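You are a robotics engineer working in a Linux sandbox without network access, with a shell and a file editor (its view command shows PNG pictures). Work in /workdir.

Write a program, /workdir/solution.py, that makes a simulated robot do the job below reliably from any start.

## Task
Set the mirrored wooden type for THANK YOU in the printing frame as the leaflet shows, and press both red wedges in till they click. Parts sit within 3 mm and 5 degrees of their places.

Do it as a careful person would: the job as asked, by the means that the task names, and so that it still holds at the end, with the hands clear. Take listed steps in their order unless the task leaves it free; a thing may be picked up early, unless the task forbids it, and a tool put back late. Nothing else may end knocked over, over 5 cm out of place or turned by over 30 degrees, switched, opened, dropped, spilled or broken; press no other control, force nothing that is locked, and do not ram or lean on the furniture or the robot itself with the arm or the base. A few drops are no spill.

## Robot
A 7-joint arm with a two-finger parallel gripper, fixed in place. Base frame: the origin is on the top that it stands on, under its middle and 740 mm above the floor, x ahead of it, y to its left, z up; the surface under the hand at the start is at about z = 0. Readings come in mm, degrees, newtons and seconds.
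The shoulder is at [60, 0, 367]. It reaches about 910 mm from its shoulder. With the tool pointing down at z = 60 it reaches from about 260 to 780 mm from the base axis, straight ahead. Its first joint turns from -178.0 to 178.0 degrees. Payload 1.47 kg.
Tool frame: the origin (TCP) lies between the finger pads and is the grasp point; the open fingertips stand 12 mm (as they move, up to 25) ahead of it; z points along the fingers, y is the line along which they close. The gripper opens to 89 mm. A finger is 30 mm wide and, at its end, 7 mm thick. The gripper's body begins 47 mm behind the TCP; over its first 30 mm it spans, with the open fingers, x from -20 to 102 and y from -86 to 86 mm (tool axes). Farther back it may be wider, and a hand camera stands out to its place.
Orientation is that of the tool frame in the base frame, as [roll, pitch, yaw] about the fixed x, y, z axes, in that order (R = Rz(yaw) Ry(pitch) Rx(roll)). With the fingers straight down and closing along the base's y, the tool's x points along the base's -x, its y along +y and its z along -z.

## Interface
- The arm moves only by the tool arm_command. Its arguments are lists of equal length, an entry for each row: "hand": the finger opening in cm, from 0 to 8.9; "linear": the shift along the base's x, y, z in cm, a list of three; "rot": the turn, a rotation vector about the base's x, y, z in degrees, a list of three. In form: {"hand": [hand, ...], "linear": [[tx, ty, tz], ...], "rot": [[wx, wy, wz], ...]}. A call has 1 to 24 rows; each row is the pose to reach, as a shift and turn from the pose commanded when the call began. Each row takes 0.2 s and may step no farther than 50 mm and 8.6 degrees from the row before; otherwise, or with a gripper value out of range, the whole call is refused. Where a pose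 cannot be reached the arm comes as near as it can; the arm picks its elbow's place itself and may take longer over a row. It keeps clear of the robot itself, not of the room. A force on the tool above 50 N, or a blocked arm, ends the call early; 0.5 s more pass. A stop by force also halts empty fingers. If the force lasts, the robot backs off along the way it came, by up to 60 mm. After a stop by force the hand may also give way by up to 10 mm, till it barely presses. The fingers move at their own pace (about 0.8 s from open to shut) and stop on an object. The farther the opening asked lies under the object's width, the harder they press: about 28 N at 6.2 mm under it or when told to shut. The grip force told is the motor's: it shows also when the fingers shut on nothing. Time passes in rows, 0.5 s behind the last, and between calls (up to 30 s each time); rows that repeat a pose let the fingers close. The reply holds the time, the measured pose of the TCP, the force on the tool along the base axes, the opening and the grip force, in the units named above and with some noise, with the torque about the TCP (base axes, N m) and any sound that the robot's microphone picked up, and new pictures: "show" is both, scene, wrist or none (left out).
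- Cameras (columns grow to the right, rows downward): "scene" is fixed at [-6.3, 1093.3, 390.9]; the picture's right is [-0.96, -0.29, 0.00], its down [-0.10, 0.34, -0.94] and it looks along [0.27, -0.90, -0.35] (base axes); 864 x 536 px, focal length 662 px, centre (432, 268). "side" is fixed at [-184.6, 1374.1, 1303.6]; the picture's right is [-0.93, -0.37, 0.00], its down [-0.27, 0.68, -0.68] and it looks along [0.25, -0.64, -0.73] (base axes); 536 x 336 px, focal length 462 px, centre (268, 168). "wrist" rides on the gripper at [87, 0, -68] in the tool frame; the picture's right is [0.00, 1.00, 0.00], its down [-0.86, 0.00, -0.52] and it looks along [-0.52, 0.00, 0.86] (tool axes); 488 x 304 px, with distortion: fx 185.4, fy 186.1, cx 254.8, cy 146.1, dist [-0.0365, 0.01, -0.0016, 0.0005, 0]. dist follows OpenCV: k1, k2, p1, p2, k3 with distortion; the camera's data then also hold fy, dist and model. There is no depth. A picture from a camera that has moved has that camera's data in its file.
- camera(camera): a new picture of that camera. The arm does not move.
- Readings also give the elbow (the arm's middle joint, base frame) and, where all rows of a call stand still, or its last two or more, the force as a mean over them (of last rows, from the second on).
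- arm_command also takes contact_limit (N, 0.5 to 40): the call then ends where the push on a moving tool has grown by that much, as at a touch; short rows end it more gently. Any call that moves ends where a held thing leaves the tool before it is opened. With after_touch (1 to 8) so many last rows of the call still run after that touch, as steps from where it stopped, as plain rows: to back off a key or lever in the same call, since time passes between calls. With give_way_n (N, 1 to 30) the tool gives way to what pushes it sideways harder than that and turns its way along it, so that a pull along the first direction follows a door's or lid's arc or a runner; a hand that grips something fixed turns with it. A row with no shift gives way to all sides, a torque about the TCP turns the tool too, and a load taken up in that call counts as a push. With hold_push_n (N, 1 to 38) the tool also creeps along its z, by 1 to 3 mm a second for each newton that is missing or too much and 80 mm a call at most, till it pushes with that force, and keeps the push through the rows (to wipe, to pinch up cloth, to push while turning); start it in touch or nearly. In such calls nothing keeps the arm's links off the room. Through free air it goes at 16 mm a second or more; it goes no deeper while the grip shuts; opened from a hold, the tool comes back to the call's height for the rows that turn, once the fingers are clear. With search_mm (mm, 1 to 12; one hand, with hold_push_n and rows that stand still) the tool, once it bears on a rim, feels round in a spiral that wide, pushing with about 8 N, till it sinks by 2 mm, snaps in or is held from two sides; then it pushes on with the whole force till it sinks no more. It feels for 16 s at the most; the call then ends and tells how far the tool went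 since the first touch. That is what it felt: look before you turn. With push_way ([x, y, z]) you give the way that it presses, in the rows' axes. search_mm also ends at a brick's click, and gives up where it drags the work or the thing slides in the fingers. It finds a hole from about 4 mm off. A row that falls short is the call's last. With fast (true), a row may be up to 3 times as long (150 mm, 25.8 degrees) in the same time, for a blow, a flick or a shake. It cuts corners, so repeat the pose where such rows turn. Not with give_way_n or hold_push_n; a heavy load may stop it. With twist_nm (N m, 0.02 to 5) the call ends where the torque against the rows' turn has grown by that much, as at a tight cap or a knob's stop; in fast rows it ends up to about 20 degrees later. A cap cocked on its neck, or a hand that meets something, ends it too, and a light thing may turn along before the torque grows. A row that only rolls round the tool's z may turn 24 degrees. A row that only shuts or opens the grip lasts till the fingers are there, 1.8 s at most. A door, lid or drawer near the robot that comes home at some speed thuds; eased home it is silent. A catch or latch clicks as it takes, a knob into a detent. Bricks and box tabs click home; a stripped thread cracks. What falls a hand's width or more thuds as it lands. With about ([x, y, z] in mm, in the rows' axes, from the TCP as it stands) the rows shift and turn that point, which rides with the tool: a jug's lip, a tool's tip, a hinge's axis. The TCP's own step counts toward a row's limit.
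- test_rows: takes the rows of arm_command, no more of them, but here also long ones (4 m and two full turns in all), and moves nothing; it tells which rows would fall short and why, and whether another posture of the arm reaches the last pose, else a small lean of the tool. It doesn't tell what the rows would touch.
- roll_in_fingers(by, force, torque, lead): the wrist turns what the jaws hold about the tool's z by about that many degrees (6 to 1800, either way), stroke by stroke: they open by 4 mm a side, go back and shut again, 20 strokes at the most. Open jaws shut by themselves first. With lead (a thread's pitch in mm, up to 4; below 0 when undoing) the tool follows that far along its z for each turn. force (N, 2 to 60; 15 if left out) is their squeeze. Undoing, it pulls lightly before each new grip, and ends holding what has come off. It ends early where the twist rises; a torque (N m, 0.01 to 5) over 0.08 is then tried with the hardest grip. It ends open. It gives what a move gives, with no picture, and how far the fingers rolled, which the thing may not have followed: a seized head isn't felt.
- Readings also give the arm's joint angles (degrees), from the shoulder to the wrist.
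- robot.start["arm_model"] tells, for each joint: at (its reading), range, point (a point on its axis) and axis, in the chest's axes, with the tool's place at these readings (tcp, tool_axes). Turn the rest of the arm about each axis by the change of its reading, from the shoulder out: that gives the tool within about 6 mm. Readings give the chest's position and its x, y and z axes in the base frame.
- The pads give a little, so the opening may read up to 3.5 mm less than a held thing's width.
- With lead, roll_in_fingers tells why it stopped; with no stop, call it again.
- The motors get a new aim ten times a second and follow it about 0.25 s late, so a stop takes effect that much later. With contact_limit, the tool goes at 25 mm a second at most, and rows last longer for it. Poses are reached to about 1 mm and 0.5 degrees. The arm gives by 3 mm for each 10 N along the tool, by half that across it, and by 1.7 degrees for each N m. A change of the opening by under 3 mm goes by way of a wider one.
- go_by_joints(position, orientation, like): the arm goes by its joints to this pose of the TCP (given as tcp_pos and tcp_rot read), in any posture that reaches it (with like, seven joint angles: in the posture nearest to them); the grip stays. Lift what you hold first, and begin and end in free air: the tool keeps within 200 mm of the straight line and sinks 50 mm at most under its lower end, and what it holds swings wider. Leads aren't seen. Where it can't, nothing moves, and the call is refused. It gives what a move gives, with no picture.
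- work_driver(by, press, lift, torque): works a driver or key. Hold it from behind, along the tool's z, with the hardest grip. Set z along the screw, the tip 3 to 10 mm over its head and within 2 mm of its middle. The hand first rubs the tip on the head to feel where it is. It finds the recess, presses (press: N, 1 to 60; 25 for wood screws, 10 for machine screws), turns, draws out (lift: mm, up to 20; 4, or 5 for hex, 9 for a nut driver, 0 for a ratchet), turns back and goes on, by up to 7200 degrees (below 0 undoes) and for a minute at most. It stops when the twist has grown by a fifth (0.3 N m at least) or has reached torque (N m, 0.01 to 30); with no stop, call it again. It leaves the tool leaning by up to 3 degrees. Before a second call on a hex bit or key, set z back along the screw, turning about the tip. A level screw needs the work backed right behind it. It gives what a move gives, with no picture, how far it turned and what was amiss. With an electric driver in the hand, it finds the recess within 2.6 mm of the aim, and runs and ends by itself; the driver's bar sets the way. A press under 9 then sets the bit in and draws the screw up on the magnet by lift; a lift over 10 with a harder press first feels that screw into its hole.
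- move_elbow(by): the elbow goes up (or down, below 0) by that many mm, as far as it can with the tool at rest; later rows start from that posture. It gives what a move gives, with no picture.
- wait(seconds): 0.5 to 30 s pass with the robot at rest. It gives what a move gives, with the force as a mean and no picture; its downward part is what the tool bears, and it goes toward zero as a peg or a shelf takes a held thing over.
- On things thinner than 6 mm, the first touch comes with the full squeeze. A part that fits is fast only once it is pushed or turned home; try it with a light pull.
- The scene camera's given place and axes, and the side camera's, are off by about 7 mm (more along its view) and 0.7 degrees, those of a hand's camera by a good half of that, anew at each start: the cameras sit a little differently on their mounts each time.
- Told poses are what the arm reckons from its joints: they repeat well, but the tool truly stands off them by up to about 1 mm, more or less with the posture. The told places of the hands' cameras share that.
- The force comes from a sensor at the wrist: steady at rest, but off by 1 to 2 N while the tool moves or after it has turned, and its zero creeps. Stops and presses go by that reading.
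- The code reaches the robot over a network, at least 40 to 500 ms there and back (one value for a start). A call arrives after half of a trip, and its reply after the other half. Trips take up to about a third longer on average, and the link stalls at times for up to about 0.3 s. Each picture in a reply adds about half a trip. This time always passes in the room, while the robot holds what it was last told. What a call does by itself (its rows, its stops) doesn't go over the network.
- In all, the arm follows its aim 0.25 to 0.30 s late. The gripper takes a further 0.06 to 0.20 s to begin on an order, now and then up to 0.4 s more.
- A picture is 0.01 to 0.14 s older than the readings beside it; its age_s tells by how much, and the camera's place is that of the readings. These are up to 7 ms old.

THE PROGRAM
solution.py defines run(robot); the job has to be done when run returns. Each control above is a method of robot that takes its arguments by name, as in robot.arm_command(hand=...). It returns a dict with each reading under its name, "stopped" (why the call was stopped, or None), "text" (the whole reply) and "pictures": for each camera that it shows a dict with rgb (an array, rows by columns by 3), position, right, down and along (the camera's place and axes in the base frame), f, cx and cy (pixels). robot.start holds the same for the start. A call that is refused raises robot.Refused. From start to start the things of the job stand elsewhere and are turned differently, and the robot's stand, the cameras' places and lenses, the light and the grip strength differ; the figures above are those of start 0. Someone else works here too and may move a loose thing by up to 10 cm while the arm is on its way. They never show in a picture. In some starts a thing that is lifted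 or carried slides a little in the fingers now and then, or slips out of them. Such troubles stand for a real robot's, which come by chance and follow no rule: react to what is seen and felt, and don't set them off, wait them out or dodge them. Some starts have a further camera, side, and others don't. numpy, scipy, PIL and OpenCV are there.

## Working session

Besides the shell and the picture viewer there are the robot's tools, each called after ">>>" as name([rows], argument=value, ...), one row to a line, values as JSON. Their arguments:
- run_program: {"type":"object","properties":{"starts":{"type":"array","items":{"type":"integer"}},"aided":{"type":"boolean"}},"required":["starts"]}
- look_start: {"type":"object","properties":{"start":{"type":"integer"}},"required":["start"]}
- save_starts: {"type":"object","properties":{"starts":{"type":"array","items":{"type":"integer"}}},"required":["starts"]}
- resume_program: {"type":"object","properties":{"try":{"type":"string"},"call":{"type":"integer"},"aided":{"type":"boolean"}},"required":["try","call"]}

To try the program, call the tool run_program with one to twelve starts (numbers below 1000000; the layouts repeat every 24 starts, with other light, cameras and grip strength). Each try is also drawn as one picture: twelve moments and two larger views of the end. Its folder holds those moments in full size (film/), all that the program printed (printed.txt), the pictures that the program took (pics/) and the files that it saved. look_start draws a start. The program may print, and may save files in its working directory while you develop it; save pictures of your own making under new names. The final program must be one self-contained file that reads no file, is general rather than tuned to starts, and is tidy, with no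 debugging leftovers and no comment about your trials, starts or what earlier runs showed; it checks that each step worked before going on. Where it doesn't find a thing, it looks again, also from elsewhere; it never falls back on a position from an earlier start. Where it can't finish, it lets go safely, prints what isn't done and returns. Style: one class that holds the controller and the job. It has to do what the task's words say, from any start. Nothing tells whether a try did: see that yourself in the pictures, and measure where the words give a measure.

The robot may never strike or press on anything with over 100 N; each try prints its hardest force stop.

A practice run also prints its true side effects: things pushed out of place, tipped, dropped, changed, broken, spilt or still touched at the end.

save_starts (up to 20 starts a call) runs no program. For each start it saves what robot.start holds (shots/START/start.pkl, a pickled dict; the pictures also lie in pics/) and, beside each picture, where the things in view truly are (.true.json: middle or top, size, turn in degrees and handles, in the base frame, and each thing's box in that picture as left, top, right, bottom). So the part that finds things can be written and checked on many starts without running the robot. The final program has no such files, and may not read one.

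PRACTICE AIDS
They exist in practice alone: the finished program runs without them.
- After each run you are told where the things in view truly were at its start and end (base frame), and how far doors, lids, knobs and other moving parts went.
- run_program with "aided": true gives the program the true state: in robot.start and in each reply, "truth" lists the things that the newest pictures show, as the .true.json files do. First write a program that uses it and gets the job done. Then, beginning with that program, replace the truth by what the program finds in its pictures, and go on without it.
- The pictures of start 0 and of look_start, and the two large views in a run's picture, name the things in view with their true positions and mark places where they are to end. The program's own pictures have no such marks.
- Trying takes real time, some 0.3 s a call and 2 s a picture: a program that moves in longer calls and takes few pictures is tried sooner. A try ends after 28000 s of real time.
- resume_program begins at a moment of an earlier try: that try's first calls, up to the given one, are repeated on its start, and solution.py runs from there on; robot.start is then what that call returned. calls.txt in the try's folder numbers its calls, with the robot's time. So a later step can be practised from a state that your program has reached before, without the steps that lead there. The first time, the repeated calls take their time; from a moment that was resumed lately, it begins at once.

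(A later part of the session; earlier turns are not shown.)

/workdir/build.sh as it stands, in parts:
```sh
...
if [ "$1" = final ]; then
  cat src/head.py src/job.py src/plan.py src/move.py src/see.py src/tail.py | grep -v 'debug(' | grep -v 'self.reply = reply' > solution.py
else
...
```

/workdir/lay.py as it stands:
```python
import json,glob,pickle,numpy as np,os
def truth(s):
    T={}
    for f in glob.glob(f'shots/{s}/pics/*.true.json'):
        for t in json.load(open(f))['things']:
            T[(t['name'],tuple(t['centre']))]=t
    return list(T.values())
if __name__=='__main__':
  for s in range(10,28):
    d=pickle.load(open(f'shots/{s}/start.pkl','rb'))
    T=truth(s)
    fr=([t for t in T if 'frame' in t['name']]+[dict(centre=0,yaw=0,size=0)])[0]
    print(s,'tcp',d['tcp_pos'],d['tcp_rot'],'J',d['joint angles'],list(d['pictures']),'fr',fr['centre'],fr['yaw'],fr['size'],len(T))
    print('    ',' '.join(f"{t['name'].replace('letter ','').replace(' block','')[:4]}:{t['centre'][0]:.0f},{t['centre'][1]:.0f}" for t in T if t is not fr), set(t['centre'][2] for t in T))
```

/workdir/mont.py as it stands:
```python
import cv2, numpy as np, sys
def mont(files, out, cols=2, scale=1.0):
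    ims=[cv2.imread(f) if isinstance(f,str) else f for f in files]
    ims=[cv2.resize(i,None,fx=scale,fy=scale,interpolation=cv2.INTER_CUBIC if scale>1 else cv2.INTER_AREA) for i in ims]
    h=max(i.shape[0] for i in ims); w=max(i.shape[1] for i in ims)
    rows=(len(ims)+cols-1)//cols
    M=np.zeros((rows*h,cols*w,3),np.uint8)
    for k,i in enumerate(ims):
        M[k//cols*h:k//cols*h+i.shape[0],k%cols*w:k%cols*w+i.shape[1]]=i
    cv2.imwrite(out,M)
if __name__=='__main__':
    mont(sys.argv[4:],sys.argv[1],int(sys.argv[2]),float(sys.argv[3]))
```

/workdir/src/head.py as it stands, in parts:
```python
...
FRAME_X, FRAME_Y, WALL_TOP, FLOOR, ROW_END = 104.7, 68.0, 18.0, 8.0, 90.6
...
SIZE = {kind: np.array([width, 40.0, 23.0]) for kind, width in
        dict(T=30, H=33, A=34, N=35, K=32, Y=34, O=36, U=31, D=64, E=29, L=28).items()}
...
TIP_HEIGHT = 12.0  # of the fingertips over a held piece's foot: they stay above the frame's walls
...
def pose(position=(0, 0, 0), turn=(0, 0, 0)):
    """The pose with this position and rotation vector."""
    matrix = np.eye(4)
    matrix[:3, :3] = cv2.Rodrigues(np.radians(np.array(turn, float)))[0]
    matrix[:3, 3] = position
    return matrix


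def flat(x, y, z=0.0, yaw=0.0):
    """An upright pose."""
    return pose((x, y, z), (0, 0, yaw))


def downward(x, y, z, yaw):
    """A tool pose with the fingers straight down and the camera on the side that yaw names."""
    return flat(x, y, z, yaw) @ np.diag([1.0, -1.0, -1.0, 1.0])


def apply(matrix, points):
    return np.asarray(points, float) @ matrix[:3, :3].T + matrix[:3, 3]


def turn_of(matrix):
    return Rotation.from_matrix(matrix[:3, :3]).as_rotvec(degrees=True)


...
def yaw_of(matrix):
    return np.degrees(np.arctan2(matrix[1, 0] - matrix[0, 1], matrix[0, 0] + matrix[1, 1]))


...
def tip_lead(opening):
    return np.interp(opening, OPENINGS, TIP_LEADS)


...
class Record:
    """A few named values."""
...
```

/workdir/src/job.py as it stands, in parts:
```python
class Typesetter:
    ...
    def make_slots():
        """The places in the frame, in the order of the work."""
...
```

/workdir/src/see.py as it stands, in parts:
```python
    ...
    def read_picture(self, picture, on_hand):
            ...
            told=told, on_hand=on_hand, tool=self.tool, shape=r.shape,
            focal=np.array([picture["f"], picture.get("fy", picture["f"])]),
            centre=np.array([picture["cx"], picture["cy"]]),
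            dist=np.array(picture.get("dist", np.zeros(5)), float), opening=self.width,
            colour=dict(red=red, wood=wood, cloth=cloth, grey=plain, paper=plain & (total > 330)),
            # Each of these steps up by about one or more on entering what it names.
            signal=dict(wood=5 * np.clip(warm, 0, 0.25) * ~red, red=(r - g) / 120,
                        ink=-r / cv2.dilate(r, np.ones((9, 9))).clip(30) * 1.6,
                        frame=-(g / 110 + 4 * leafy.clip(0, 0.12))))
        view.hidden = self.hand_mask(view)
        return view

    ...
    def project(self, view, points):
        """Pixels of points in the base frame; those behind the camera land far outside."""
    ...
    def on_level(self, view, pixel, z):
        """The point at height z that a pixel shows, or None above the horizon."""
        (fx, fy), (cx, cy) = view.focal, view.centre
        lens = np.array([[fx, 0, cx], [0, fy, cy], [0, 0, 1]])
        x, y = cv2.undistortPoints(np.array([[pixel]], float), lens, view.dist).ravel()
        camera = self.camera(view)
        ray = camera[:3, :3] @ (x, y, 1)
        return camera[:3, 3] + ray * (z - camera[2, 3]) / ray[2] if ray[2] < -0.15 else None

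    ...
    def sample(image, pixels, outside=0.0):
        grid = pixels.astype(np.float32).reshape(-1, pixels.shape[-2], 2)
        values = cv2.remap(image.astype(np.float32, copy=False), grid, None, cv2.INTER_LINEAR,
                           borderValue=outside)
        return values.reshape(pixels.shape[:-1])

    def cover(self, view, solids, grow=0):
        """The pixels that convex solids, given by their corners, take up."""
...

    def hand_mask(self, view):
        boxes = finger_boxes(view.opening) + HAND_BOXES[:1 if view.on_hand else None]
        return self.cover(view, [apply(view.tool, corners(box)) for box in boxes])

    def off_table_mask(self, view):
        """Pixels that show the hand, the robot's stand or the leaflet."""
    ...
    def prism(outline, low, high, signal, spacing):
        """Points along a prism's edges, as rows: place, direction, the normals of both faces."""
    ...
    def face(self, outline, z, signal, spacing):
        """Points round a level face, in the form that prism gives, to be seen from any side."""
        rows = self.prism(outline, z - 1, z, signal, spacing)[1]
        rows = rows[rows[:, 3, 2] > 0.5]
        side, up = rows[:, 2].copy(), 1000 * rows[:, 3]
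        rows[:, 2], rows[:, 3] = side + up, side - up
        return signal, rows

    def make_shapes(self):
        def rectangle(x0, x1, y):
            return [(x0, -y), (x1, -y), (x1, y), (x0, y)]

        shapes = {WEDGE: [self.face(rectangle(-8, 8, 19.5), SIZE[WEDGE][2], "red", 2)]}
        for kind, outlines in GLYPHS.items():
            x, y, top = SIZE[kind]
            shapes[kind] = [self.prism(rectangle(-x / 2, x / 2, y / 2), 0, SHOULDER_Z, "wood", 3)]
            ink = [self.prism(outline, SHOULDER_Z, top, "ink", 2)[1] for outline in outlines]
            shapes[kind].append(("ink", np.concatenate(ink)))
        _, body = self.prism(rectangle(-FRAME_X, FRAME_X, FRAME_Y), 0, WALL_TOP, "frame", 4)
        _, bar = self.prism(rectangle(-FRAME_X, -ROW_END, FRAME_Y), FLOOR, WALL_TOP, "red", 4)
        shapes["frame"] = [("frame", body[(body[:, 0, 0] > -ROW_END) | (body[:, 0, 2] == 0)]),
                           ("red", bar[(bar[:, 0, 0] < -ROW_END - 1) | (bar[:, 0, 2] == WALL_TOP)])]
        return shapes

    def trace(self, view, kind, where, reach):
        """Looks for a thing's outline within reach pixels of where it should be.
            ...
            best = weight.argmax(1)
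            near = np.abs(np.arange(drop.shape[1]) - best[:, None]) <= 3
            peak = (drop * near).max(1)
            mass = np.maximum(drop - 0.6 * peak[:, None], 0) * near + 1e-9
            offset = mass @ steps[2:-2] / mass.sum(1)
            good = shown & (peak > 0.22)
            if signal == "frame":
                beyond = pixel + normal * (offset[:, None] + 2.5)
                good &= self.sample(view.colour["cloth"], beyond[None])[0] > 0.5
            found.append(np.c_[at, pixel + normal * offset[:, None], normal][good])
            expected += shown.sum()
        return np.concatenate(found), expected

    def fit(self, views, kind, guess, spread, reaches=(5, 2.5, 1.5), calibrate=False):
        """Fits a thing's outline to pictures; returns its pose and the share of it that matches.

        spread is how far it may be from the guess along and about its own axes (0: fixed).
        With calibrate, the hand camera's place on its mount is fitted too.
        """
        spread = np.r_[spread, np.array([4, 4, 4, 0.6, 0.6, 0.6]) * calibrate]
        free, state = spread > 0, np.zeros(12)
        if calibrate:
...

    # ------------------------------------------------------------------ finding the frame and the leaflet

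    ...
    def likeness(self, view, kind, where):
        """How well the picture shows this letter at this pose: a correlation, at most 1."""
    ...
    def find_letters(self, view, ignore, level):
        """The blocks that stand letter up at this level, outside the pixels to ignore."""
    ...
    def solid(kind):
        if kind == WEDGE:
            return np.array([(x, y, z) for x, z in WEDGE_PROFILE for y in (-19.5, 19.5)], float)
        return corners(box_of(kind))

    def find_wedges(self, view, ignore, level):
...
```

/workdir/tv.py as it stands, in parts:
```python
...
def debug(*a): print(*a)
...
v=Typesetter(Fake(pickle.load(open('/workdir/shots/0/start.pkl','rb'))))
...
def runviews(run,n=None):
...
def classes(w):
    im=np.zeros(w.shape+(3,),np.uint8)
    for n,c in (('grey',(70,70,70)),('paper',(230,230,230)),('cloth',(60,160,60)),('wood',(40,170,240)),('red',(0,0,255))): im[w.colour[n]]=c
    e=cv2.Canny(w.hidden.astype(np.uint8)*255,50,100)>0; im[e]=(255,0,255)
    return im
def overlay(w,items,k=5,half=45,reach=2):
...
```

View /workdir/v/a.png

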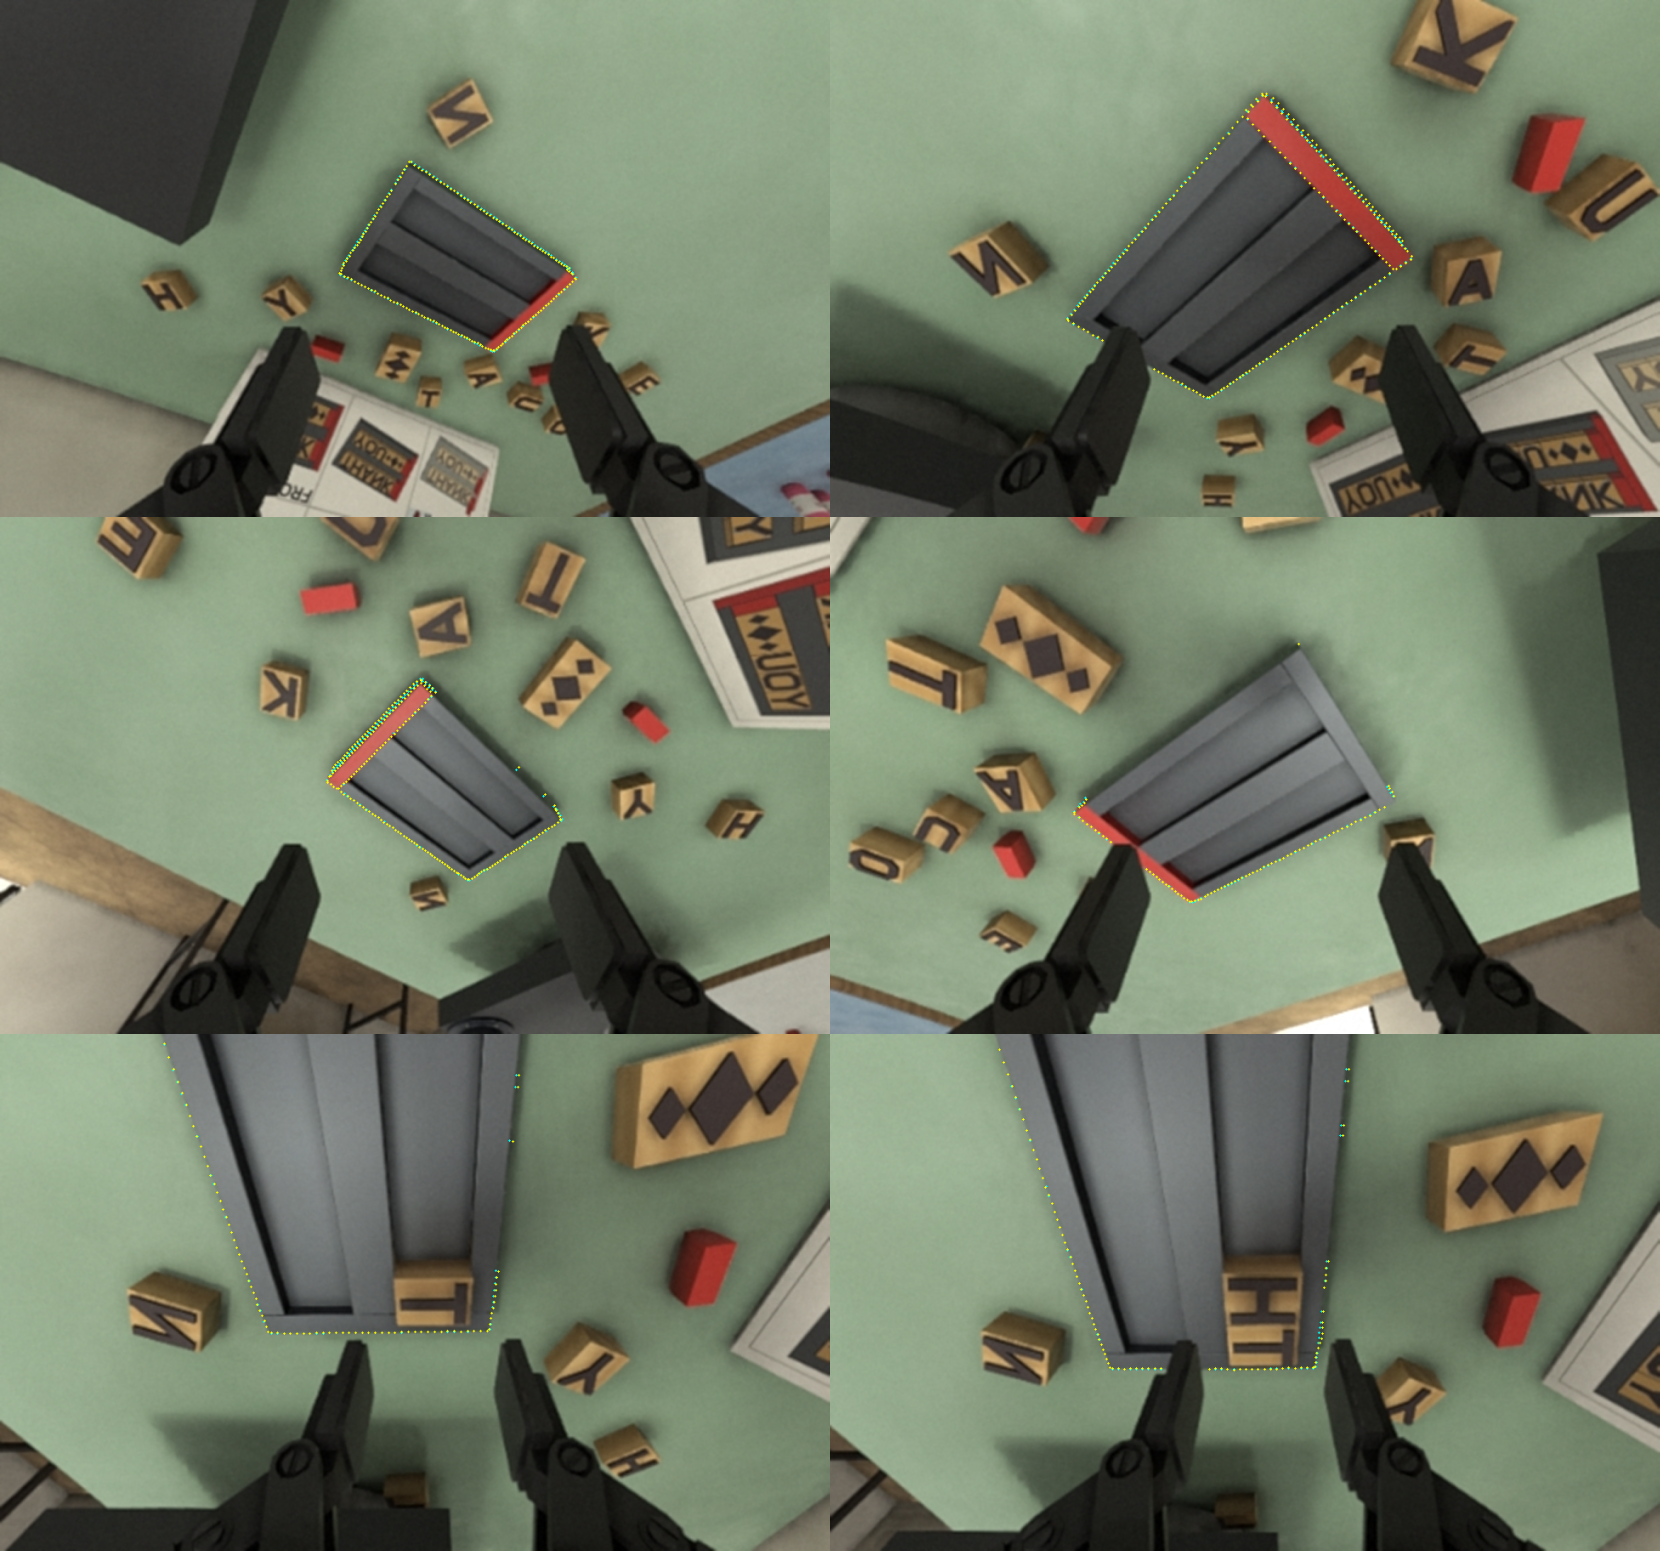

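```bash
cd /workdir; python3 - <<'E'
s=open('src/see.py').read()
s=s.replace("frame=-(g / 110 + 4 * leafy.clip(0, 0.12))))","frame=-np.clip(2 * g - r - b, 0, 70) / 40))")
a=s.index('    def fit(self'); b=s.index('    # ------------------------------------------------------------------ finding the frame')
s=s[:a]+'''    def fit(self, views, kind, guess, spread, reaches=(5, 2.5, 1.5)):
        """Fits a thing's outline to pictures; returns its pose and the share of it that matches.

        spread is how far it may be from the guess along and about its own axes (0: fixed).
        """
        spread = np.array(spread, float)
        free, state = spread > 0, np.zeros(6)

        def place(values):
            state[free] = values
            return guess @ pose(state[:3], state[3:])

        def errors(values):
            where = place(values)
            misses = [((self.project(view, apply(where, hit[:, :3])) - hit[:, 3:5]) * hit[:, 5:]).sum(1)
                      for view, (hit, _) in zip(views, traces)]
            return np.concatenate(misses + [values / spread[free]])

        for reach in reaches:
            traces = [self.trace(view, kind, place(state[free]), reach) for view in views]
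            if sum(len(hit) for hit, _ in traces) < 12:
                return guess, 0.0
            result = least_squares(errors, state[free], loss="soft_l1" if reach > 3 else "cauchy",
                                   f_scale=0.3 + 0.15 * reach, max_nfev=10)
            state[free] = result.x
        matched = (np.abs(result.fun[:-free.sum()]) < 0.8).sum()
        return place(result.x), matched / max(sum(count for _, count in traces), 30)

    def fit_mount(self, views):
        """Fits the hand camera's place on its mount, so that all pictures agree on where the letters are."""
        sightings = {}
        for view in views:
            for piece in self.find_letters(view, self.off_table_mask(view), 0):
                if piece.match > 0.8:
                    top = apply(piece.pose, (0, 0, SIZE[piece.kind][2]))
                    sightings.setdefault(piece.kind, []).append((view, self.project(view, top)))
        repeated = [seen for seen in sightings.values() if len(seen) > 1]

        def errors(values):
            self.mount = pose(values[:3], values[3:])
            misses = [values / (8, 8, 8, 1, 1, 1)]
            for seen in repeated:
                points = np.array([self.on_level(view, pixel, SIZE["T"][2]) for view, pixel in seen])
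                misses.append((points - points.mean(0))[:, :2].ravel())
            return np.concatenate(misses)

        start = np.r_[self.mount[:3, 3], turn_of(self.mount)]
        result = least_squares(errors, start, loss="soft_l1", f_scale=0.7)
        debug('mount', result.x, 'n', [len(seen) for seen in repeated], 'rms', float(np.sqrt(np.mean(result.fun[6:] ** 2))) if repeated else None)
        errors(result.x)
        return sum(len(seen) - 1 for seen in repeated)

'''+s[b:]
s=s.replace('''        x, y = cv2.undistortPoints(np.array([[pixel]], float), lens, view.dist).ravel()''','''        x, y = cv2.undistortPoints(np.array([[pixel]], float), lens, view.dist).ravel()''')
s=s.replace('''    def hand_mask(self, view):''','''    def without(self, view, pieces):
        """A picture with these pieces, given as kind and pose, blanked out."""
        solids = [apply(where, self.solid(kind)) for kind, where in pieces]
        return Record(**{**vars(view), "hidden": view.hidden | self.cover(view, solids, 2)})

    def hand_mask(self, view):''')
s=s.replace('''        shapes["frame"] = [("frame", body[(body[:, 0, 0] > -ROW_END) | (body[:, 0, 2] == 0)]),
                           ("red", bar[(bar[:, 0, 0] < -ROW_END - 1) | (bar[:, 0, 2] == WALL_TOP)])]''','''        shapes["frame"] = [("frame", body[body[:, 0, 0] > -ROW_END]), bar]''')
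s=s.replace('''        _, bar = self.prism(rectangle(-FRAME_X, -ROW_END, FRAME_Y), FLOOR, WALL_TOP, "red", 4)''','''        bar = self.face(rectangle(-FRAME_X, -ROW_END, FRAME_Y), WALL_TOP, "red", 4)''')
s=s.replace('''                good &= self.sample(view.colour["cloth"], beyond[None])[0] > 0.5''','''                good &= self.sample(view.signal["frame"], beyond[None])[0] < -0.3''')
open('src/see.py','w').write(s)
E
cat > t7.py <<'E'
exec(open('tv.py').read())
W=runviews(8,16)
F=flat(95,430,0,-90)
for ix in ([0,1,2,3],[0,1,2,3,4,7,8,10,14,15],[4,7,8,10,14,15,6,12]):
    v.mount=np.eye(4)
    for k in range(2):
        t0=time.time(); v.fit_mount([W[i] for i in ix]); print(time.time()-t0)
    for w in W: v.tool=w.tool; w.hidden=v.hand_mask(w)
    f,q=v.fit(W[:4],'frame',F,(20,20,0,0,0,3),(6,3,2,1.5)); print(f[:3,3],yaw_of(f),q)
    f2,q=v.fit(W[:4],'frame',F,(20,20,5,0,0,3),(6,3,2,1.5)); print(f2[:3,3],yaw_of(f2),q)
    S=v.make_slots()
    for i,kind,n in ((5,'T',0),(6,None,1),(9,'H',1),(11,'H',1),(12,None,2)):
        w=W[i]; P=[(s.kind,f@s.place) for s in S[:n]]; o=''
        if kind:
            g=w.tool@inv(downward(min(0,SIZE[kind][0]/2-18),0,TIP_HEIGHT+tip_lead(40),180))
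            for sp in ((4,1,4,0,8,1),(4,1,4,0,0,1)):
                p,q=v.fit([w],kind,g,sp,(8,4,2,1.5)); c=inv(g)@p; o+=f' grip {c[:3,3]} {turn_of(c)[1:]} {q:.2f}'
            P.append((kind,p))
        p,q=v.fit([v.without(w,P)],'frame',f,(3,3,1,0,0,1)); c=inv(f)@p
        print(i,'frame',c[:3,3],round(yaw_of(c),2),round(q,2),o)
mont([overlay(W[i],[('frame',f)],2,0) for i in (0,1,2,3,6,13)],'v/a.png',2,.85)
for i in (0,1,2,3,5,6,13):
    w=W[i]; hit,n=v.trace(w,'frame',f,2)
    r=((hit[:,3:5]-v.project(w,apply(f,hit[:,:3])))*hit[:,5:]).sum(1); R={}
    for h,e in zip(hit,r):
        k=('X%+d'%round(h[0]) if min(abs(abs(h[0])-FRAME_X),abs(h[0]+ROW_END))<.01 else 'Y%+d'%round(h[1]))+'z%d'%round(h[2]) 
        R.setdefault(k,[]).append(e)
    print(i,{k:(len(a),round(float(np.median(a)),2)) for k,a in R.items() if len(a)>4})
E
python3 t7.py
```

```text
mount [ 0.3  -5.51 -3.81  0.19  0.01  0.37] n [2, 3, 2, 3, 2, 2] rms 0.09102615775484146
1.8747296333312988
mount [ 0.17 -5.48 -3.91  0.2   0.03  0.37] n [2, 3, 2, 3, 2, 2] rms 0.08797918421286983
1.8642668724060059
[ 96.52 429.05   0.  ] -90.03167823760617 0.8282208588957055
[ 96.23 428.98  -1.04] -90.01553354514142 0.8688725490196079
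5 frame [-0.3  -0.86 -0.25] -0.07 0.99  grip [0.35 0.39 0.54] [1.01 0.13] 0.81 grip [0.41 0.36 0.79] [-0.    0.08] 0.80
6 frame [-0.12 -0.65 -0.31] -0.12 1.0 
9 frame [ 0.34 -0.86 -0.36] -0.04 0.96  grip [0.49 0.3  1.07] [-3.57 -0.02] 0.70 grip [-0.86  0.25  1.68] [0.   0.03] 0.78
11 frame [ 0.11 -0.85 -0.45] -0.06 0.99  grip [-0.45  0.01  0.78] [-0.32  0.03] 0.80 grip [-0.68  0.01  0.9 ] [0.  0.1] 0.80
12 frame [-0.63 -0.76 -0.45] -0.08 0.99 
mount [ 0.95 -5.83 -2.69  0.09 -0.12  0.47] n [3, 4, 4, 6, 3, 4, 4] rms 60.59167042287424
4.973548650741577
mount [ 0.73 -5.76 -2.74  0.11 -0.08  0.46] n [3, 4, 4, 6, 3, 4, 2, 4] rms 58.5626778912895
2.3508059978485107
[ 96.8  428.95   0.  ] -90.0832236130236 0.7732843137254902
[ 96.25 428.85  -1.31] -90.08782089043927 0.8347613219094248
5 frame [ 0.26 -0.75 -1.3 ] -0.2 0.99  grip [ 0.74  0.64 -0.33] [0.9  0.05] 0.79 grip [ 0.78  0.61 -0.09] [0.   0.04] 0.80
6 frame [ 0.42 -0.54 -1.34] -0.21 1.0 
9 frame [ 0.97 -0.83 -1.38] -0.17 0.96  grip [0.87 0.58 0.18] [-3.63 -0.03] 0.70 grip [-0.43  0.53  0.73] [ 0.   -0.01] 0.77
11 frame [ 0.74 -0.83 -1.51] -0.18 0.98  grip [ 0.05  0.3  -0.22] [-0.38 -0.03] 0.79 grip [-0.24  0.3  -0.06] [0.   0.04] 0.79
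12 frame [-0.07 -0.73 -1.48] -0.19 0.98 
mount [  6.57 -10.44  -1.36  -1.28  -0.67   0.69] n [5, 4, 2, 3, 5, 3] rms 64.48435331797899
1.6013388633728027
mount [75.12 -9.96 -5.15 -2.14 -8.21  5.64] n [5, 2, 2, 3, 5, 3] rms 65.40046206664836
1.7575819492340088
[ 93.29 413.97   0.  ] -93.88832604385739 0.14901477832512317
[ 93.12 425.76  -9.37] -97.110250420892 0.17359413202933985
5 frame [0. 0. 0.] 0.0 0.0  grip [ 0. -0. -0.] [-0. -0.] 0.00 grip [ 0. -0. -0.] [-0. -0.] 0.00
6 frame [0. 0. 0.] 0.0 0.0 
9 frame [0. 0. 0.] 0.0 0.0  grip [-4.39 -0.12 -2.97] [19.13 -6.33] 0.34 grip [ 53.38   0.12 -36.75] [0.   0.02] 0.15
11 frame [0. 0. 0.] 0.0 0.0  grip [-4.83 -0.07 -3.81] [19.43 -5.79] 0.35 grip [ 33.09  -0.   -25.62] [ 0.   -5.07] 0.19
12 frame [0. 0. 0.] 0.0 0.0 
0 {'Y-68z0': (24, 1.34), 'Y+68z18': (40, -0.07)}
1 {}
2 {'Y-68z18': (33, -1.23), 'X+105z18': (34, 1.84), 'X-91z18': (20, 1.6), 'X-105z18': (24, -1.23)}
3 {'X-91z18': (30, 0.52), 'X-105z18': (29, -0.17)}
5 {}
6 {}
13 {}
```

```bash
cd /workdir; python3 - <<'E'
s=open('src/see.py').read()
s=s.replace('''                    sightings.setdefault(piece.kind, []).append((view, self.project(view, top)))
        repeated = [seen for seen in sightings.values() if len(seen) > 1]
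''','''                    place = next((place for place in sightings if place[0] == piece.kind
                                  and norm(top - place[1:]) < 25), (piece.kind, *top))
                    sightings.setdefault(place, []).append((view, self.project(view, top)))
        repeated = [seen for seen in sightings.values() if len(seen) > 1]
''').replace('''loss="soft_l1", f_scale=0.7)
''','''loss="soft_l1", f_scale=0.5)
''')
open('src/see.py','w').write(s)
E
cat > t7.py <<'E'
exec(open('tv.py').read())
W=runviews(8,16)
for ix in ([0,1,2,3,4,7,8,10,14,15],[4,7,8,10,14,15,6,12],[0,1,2,3]):
    v.mount=np.eye(4)
    for k in range(2): v.fit_mount([W[i] for i in ix])
for w in W: w.hidden=v.hand_mask(w)
ims=[]
for i,kind in ((5,'T'),(9,'H'),(11,'H')):
    w=W[i]
    g=w.tool@inv(downward(min(0,SIZE[kind][0]/2-18),0,TIP_HEIGHT+tip_lead(40),180))
    for sp,re in (((4,1,4,0,8,1),(8,4,2,1.5)),((4,1,4,0,8,1),(3,2,1.5))):
        p,q=v.fit([w],kind,g,sp,re); c=inv(g)@p; print(f' grip {c[:3,3]} {turn_of(c)[1:]} {q:.2f}',v.likeness(w,kind,p))
        ims.append(overlay(w,[(kind,p)],5,55))
mont(ims[::2]+ims[1::2],'v/a.png',3,1)
E
python3 t7.py
```

```text
mount [ 0.02 -5.51 -3.    0.16  0.05  0.4 ] n [3, 4, 4, 4, 3, 4, 2, 2] rms 1.6476086622760184
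mount [-0.02 -5.47 -2.93  0.17  0.06  0.41] n [3, 4, 4, 4, 3, 4, 2, 2, 2] rms 1.5749816392915972
mount [-6.96 -5.86 -1.65 -0.05  2.23  0.64] n [4, 2, 4, 3, 2, 2, 3] rms 0.865821673219626
mount [-8.05 -4.34 -1.38  0.46  2.51  0.65] n [4, 2, 3, 4, 2] rms 0.5580034457581166
mount [ 0.31 -5.52 -3.85  0.19  0.    0.37] n [2, 3, 2, 3, 2, 2] rms 0.08976689200628897
mount [ 0.18 -5.49 -3.93  0.2   0.03  0.37] n [2, 3, 2, 3, 2, 2] rms 0.08696792176102064
 grip [0.33 0.4  0.56] [1.   0.12] 0.80 0.8065635138533729
 grip [0.33 0.4  0.56] [0.99 0.11] 0.80 0.8073663836493392
 grip [0.46 0.3  1.09] [-3.49 -0.06] 0.69 0.6771049622114187
 grip [-0.24  0.28  1.33] [-0.91 -0.06] 0.76 0.7063189195394465
 grip [-0.47  0.02  0.8 ] [-0.32  0.03] 0.80 0.7270653991435821
 grip [-0.46  0.02  0.79] [-0.31  0.05] 0.80 0.7270333441465543
```

View /workdir/v/a.png

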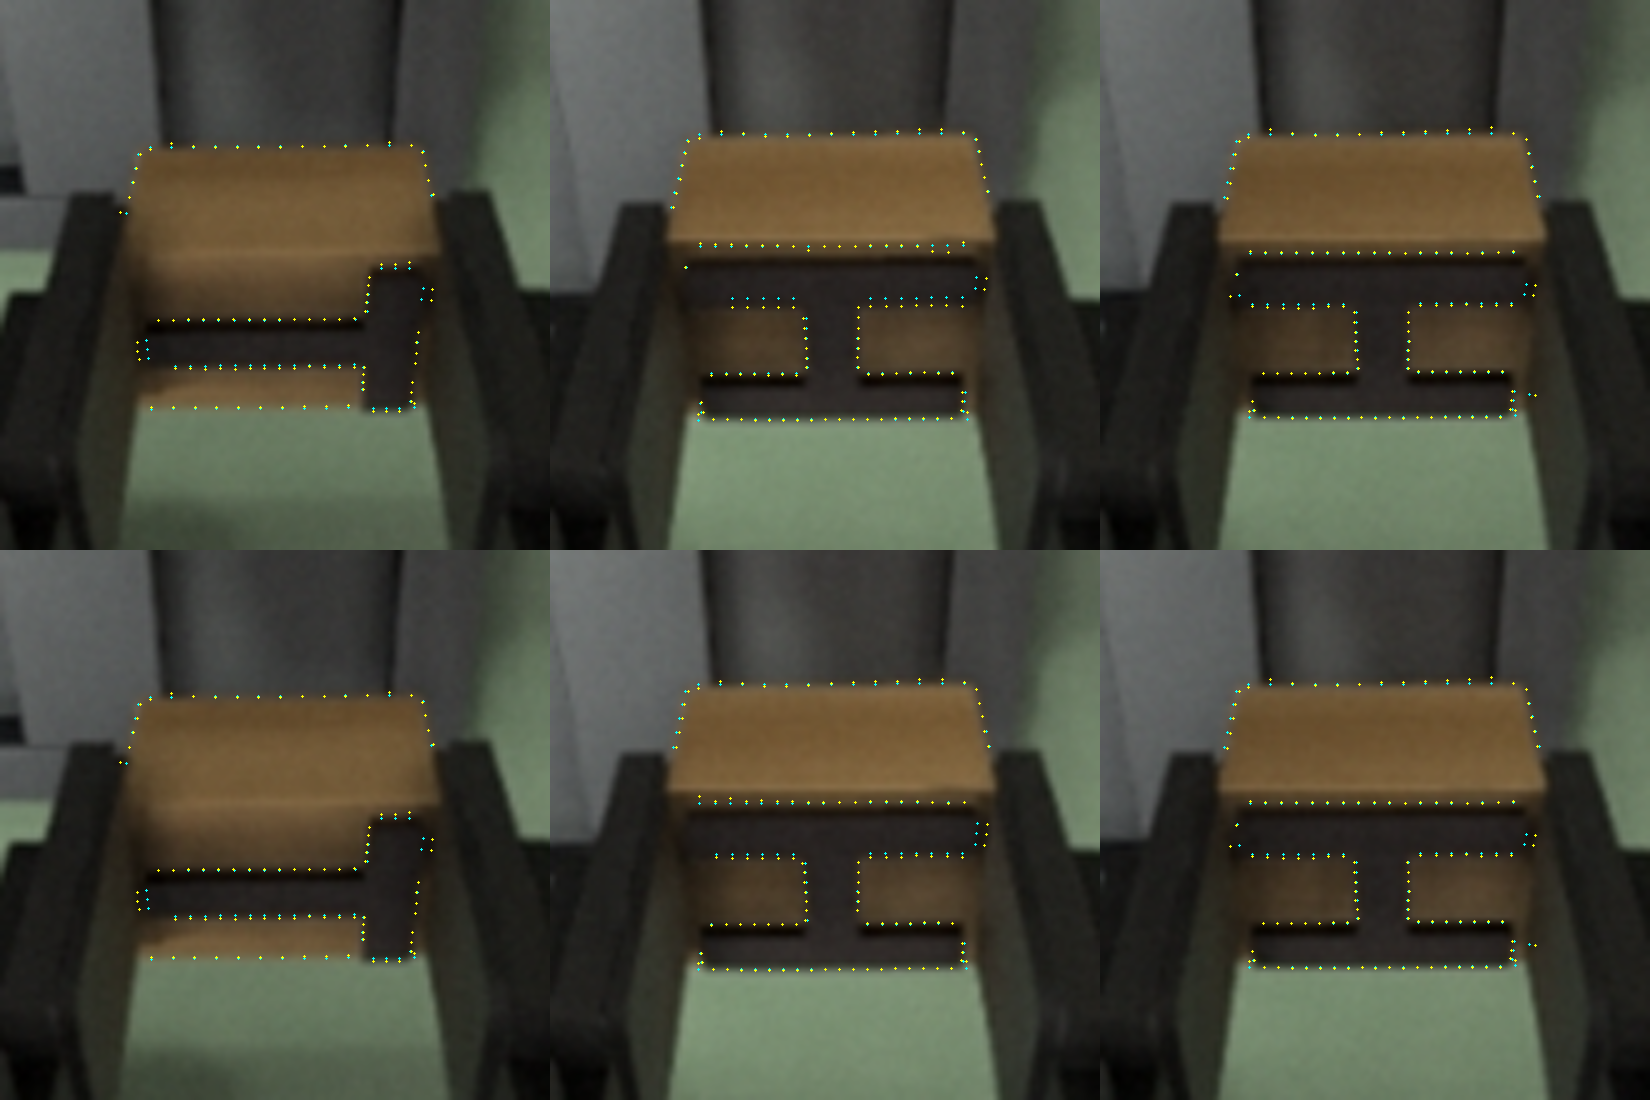

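```bash
cd /workdir; cat > t7.py <<'E'
exec(open('tv.py').read())
W=runviews(8,18)
v.mount=np.eye(4)
for k in range(2): v.fit_mount(W[:4])
for w in W: w.hidden=v.hand_mask(w)
R={}
for i,w in enumerate(W):
    for p in v.find_letters(w,v.off_table_mask(w),0)+v.find_wedges(w,v.off_table_mask(w),0): R.setdefault(p.kind,[]).append(f'{i}:({p.pose[0,3]:.1f},{p.pose[1,3]:.1f},{yaw_of(p.pose):.1f};{p.match:.2f})')
for k in R: print(k,*R[k])
mont([cv2.resize(np.hstack([W[i].rgb[...,::-1],classes(W[i])]),None,fx=1.6,fy=1.6) for i in (7,10,15)],'v/a.png',1,1)
E
python3 t7.py
```

```text
mount [ 0.31 -5.52 -3.85  0.19  0.    0.37] n [2, 3, 2, 3, 2, 2] rms 0.08976689200628897
mount [ 0.18 -5.49 -3.93  0.2   0.03  0.37] n [2, 3, 2, 3, 2, 2] rms 0.08696792176102064
N 0:(-30.4,335.3,65.5;0.94) 1:(-30.1,335.2,65.4;0.86) 5:(-30.9,335.7,65.7;0.83) 6:(-30.5,335.8,65.7;0.86) 9:(-30.7,335.1,65.5;0.83) 10:(-29.9,335.7,65.2;0.79) 11:(-30.7,335.5,65.5;0.83) 12:(-30.3,336.0,65.3;0.85) 13:(-30.3,336.0,65.5;0.84) 14:(-30.9,335.5,65.2;0.82) 17:(-28.5,336.3,65.9;0.84)
D 0:(247.0,445.2,12.2;0.77) 2:(247.3,445.5,12.4;0.92) 3:(247.3,445.6,12.7;0.92) 4:(246.5,444.9,12.5;0.90) 6:(247.2,445.8,12.1;0.86) 9:(247.2,445.5,12.6;0.86) 11:(247.1,445.8,12.5;0.86) 12:(246.9,446.0,12.4;0.89) 13:(247.0,446.0,12.4;0.89) 14:(247.1,445.8,12.4;0.93)
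Y 0:(232.6,290.8,152.9;0.79) 2:(232.6,291.2,153.2;0.80) 5:(232.6,291.1,152.1;0.85) 6:(232.6,291.2,152.0;0.88) 7:(231.4,292.2,153.2;0.92) 12:(232.0,291.2,153.0;0.86) 13:(232.0,291.1,153.1;0.86)
A 1:(206.3,552.0,57.6;0.90) 2:(206.6,552.2,57.4;0.96) 3:(206.4,552.1,57.1;0.89) 15:(206.4,551.0,57.6;0.91)
U 1:(216.4,639.1,9.3;0.87) 3:(216.8,639.1,8.7;0.87) 4:(216.1,638.2,9.9;0.85) 15:(216.4,637.9,9.5;0.86)
T 1:(283.6,517.8,116.2;0.85) 2:(283.5,517.7,115.7;0.95) 3:(283.4,517.8,116.0;0.90) 4:(282.7,516.9,116.2;0.94) 6:(130.2,348.2,-90.1;0.95) 7:(116.2,358.6,-90.6;0.92) 12:(129.9,346.5,-90.8;0.94) 13:(129.9,346.4,-90.6;0.93) 14:(129.2,345.9,-90.6;0.92)
K 1:(75.6,612.7,-62.5;0.93) 2:(75.4,612.9,-63.3;0.92) 15:(75.3,611.7,-62.8;0.95)
wedge 1:(162.0,624.7,50.5;0.83) 1:(281.0,363.0,7.3;0.70) 2:(163.1,624.5,50.6;0.77) 2:(281.7,363.1,7.8;0.72) 3:(163.2,623.3,51.4;0.71) 5:(281.4,362.7,7.5;0.84) 6:(281.4,362.6,7.6;0.82) 9:(281.4,362.3,7.4;0.80) 11:(281.4,362.8,7.3;0.80) 12:(281.1,363.0,7.4;0.80) 13:(281.2,362.9,7.3;0.80) 14:(281.0,362.7,7.3;0.75) 15:(161.9,623.5,50.7;0.78)
L 5:(144.0,349.1,90.6;0.80) 5:(139.4,316.0,-30.5;0.76) 7:(99.3,114.0,-87.6;0.76) 7:(125.4,110.7,-52.8;0.76) 9:(144.4,384.7,90.3;0.80) 11:(141.4,384.3,91.0;0.76)
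H 7:(297.8,177.7,130.7;0.92) 8:(298.0,177.5,131.1;0.93) 10:(-52.7,425.1,115.1;0.95) 12:(129.3,380.7,89.9;0.92) 13:(129.2,380.6,89.5;0.91) 14:(129.2,379.5,89.6;0.93)
E 15:(98.8,743.3,-93.5;0.91)
```

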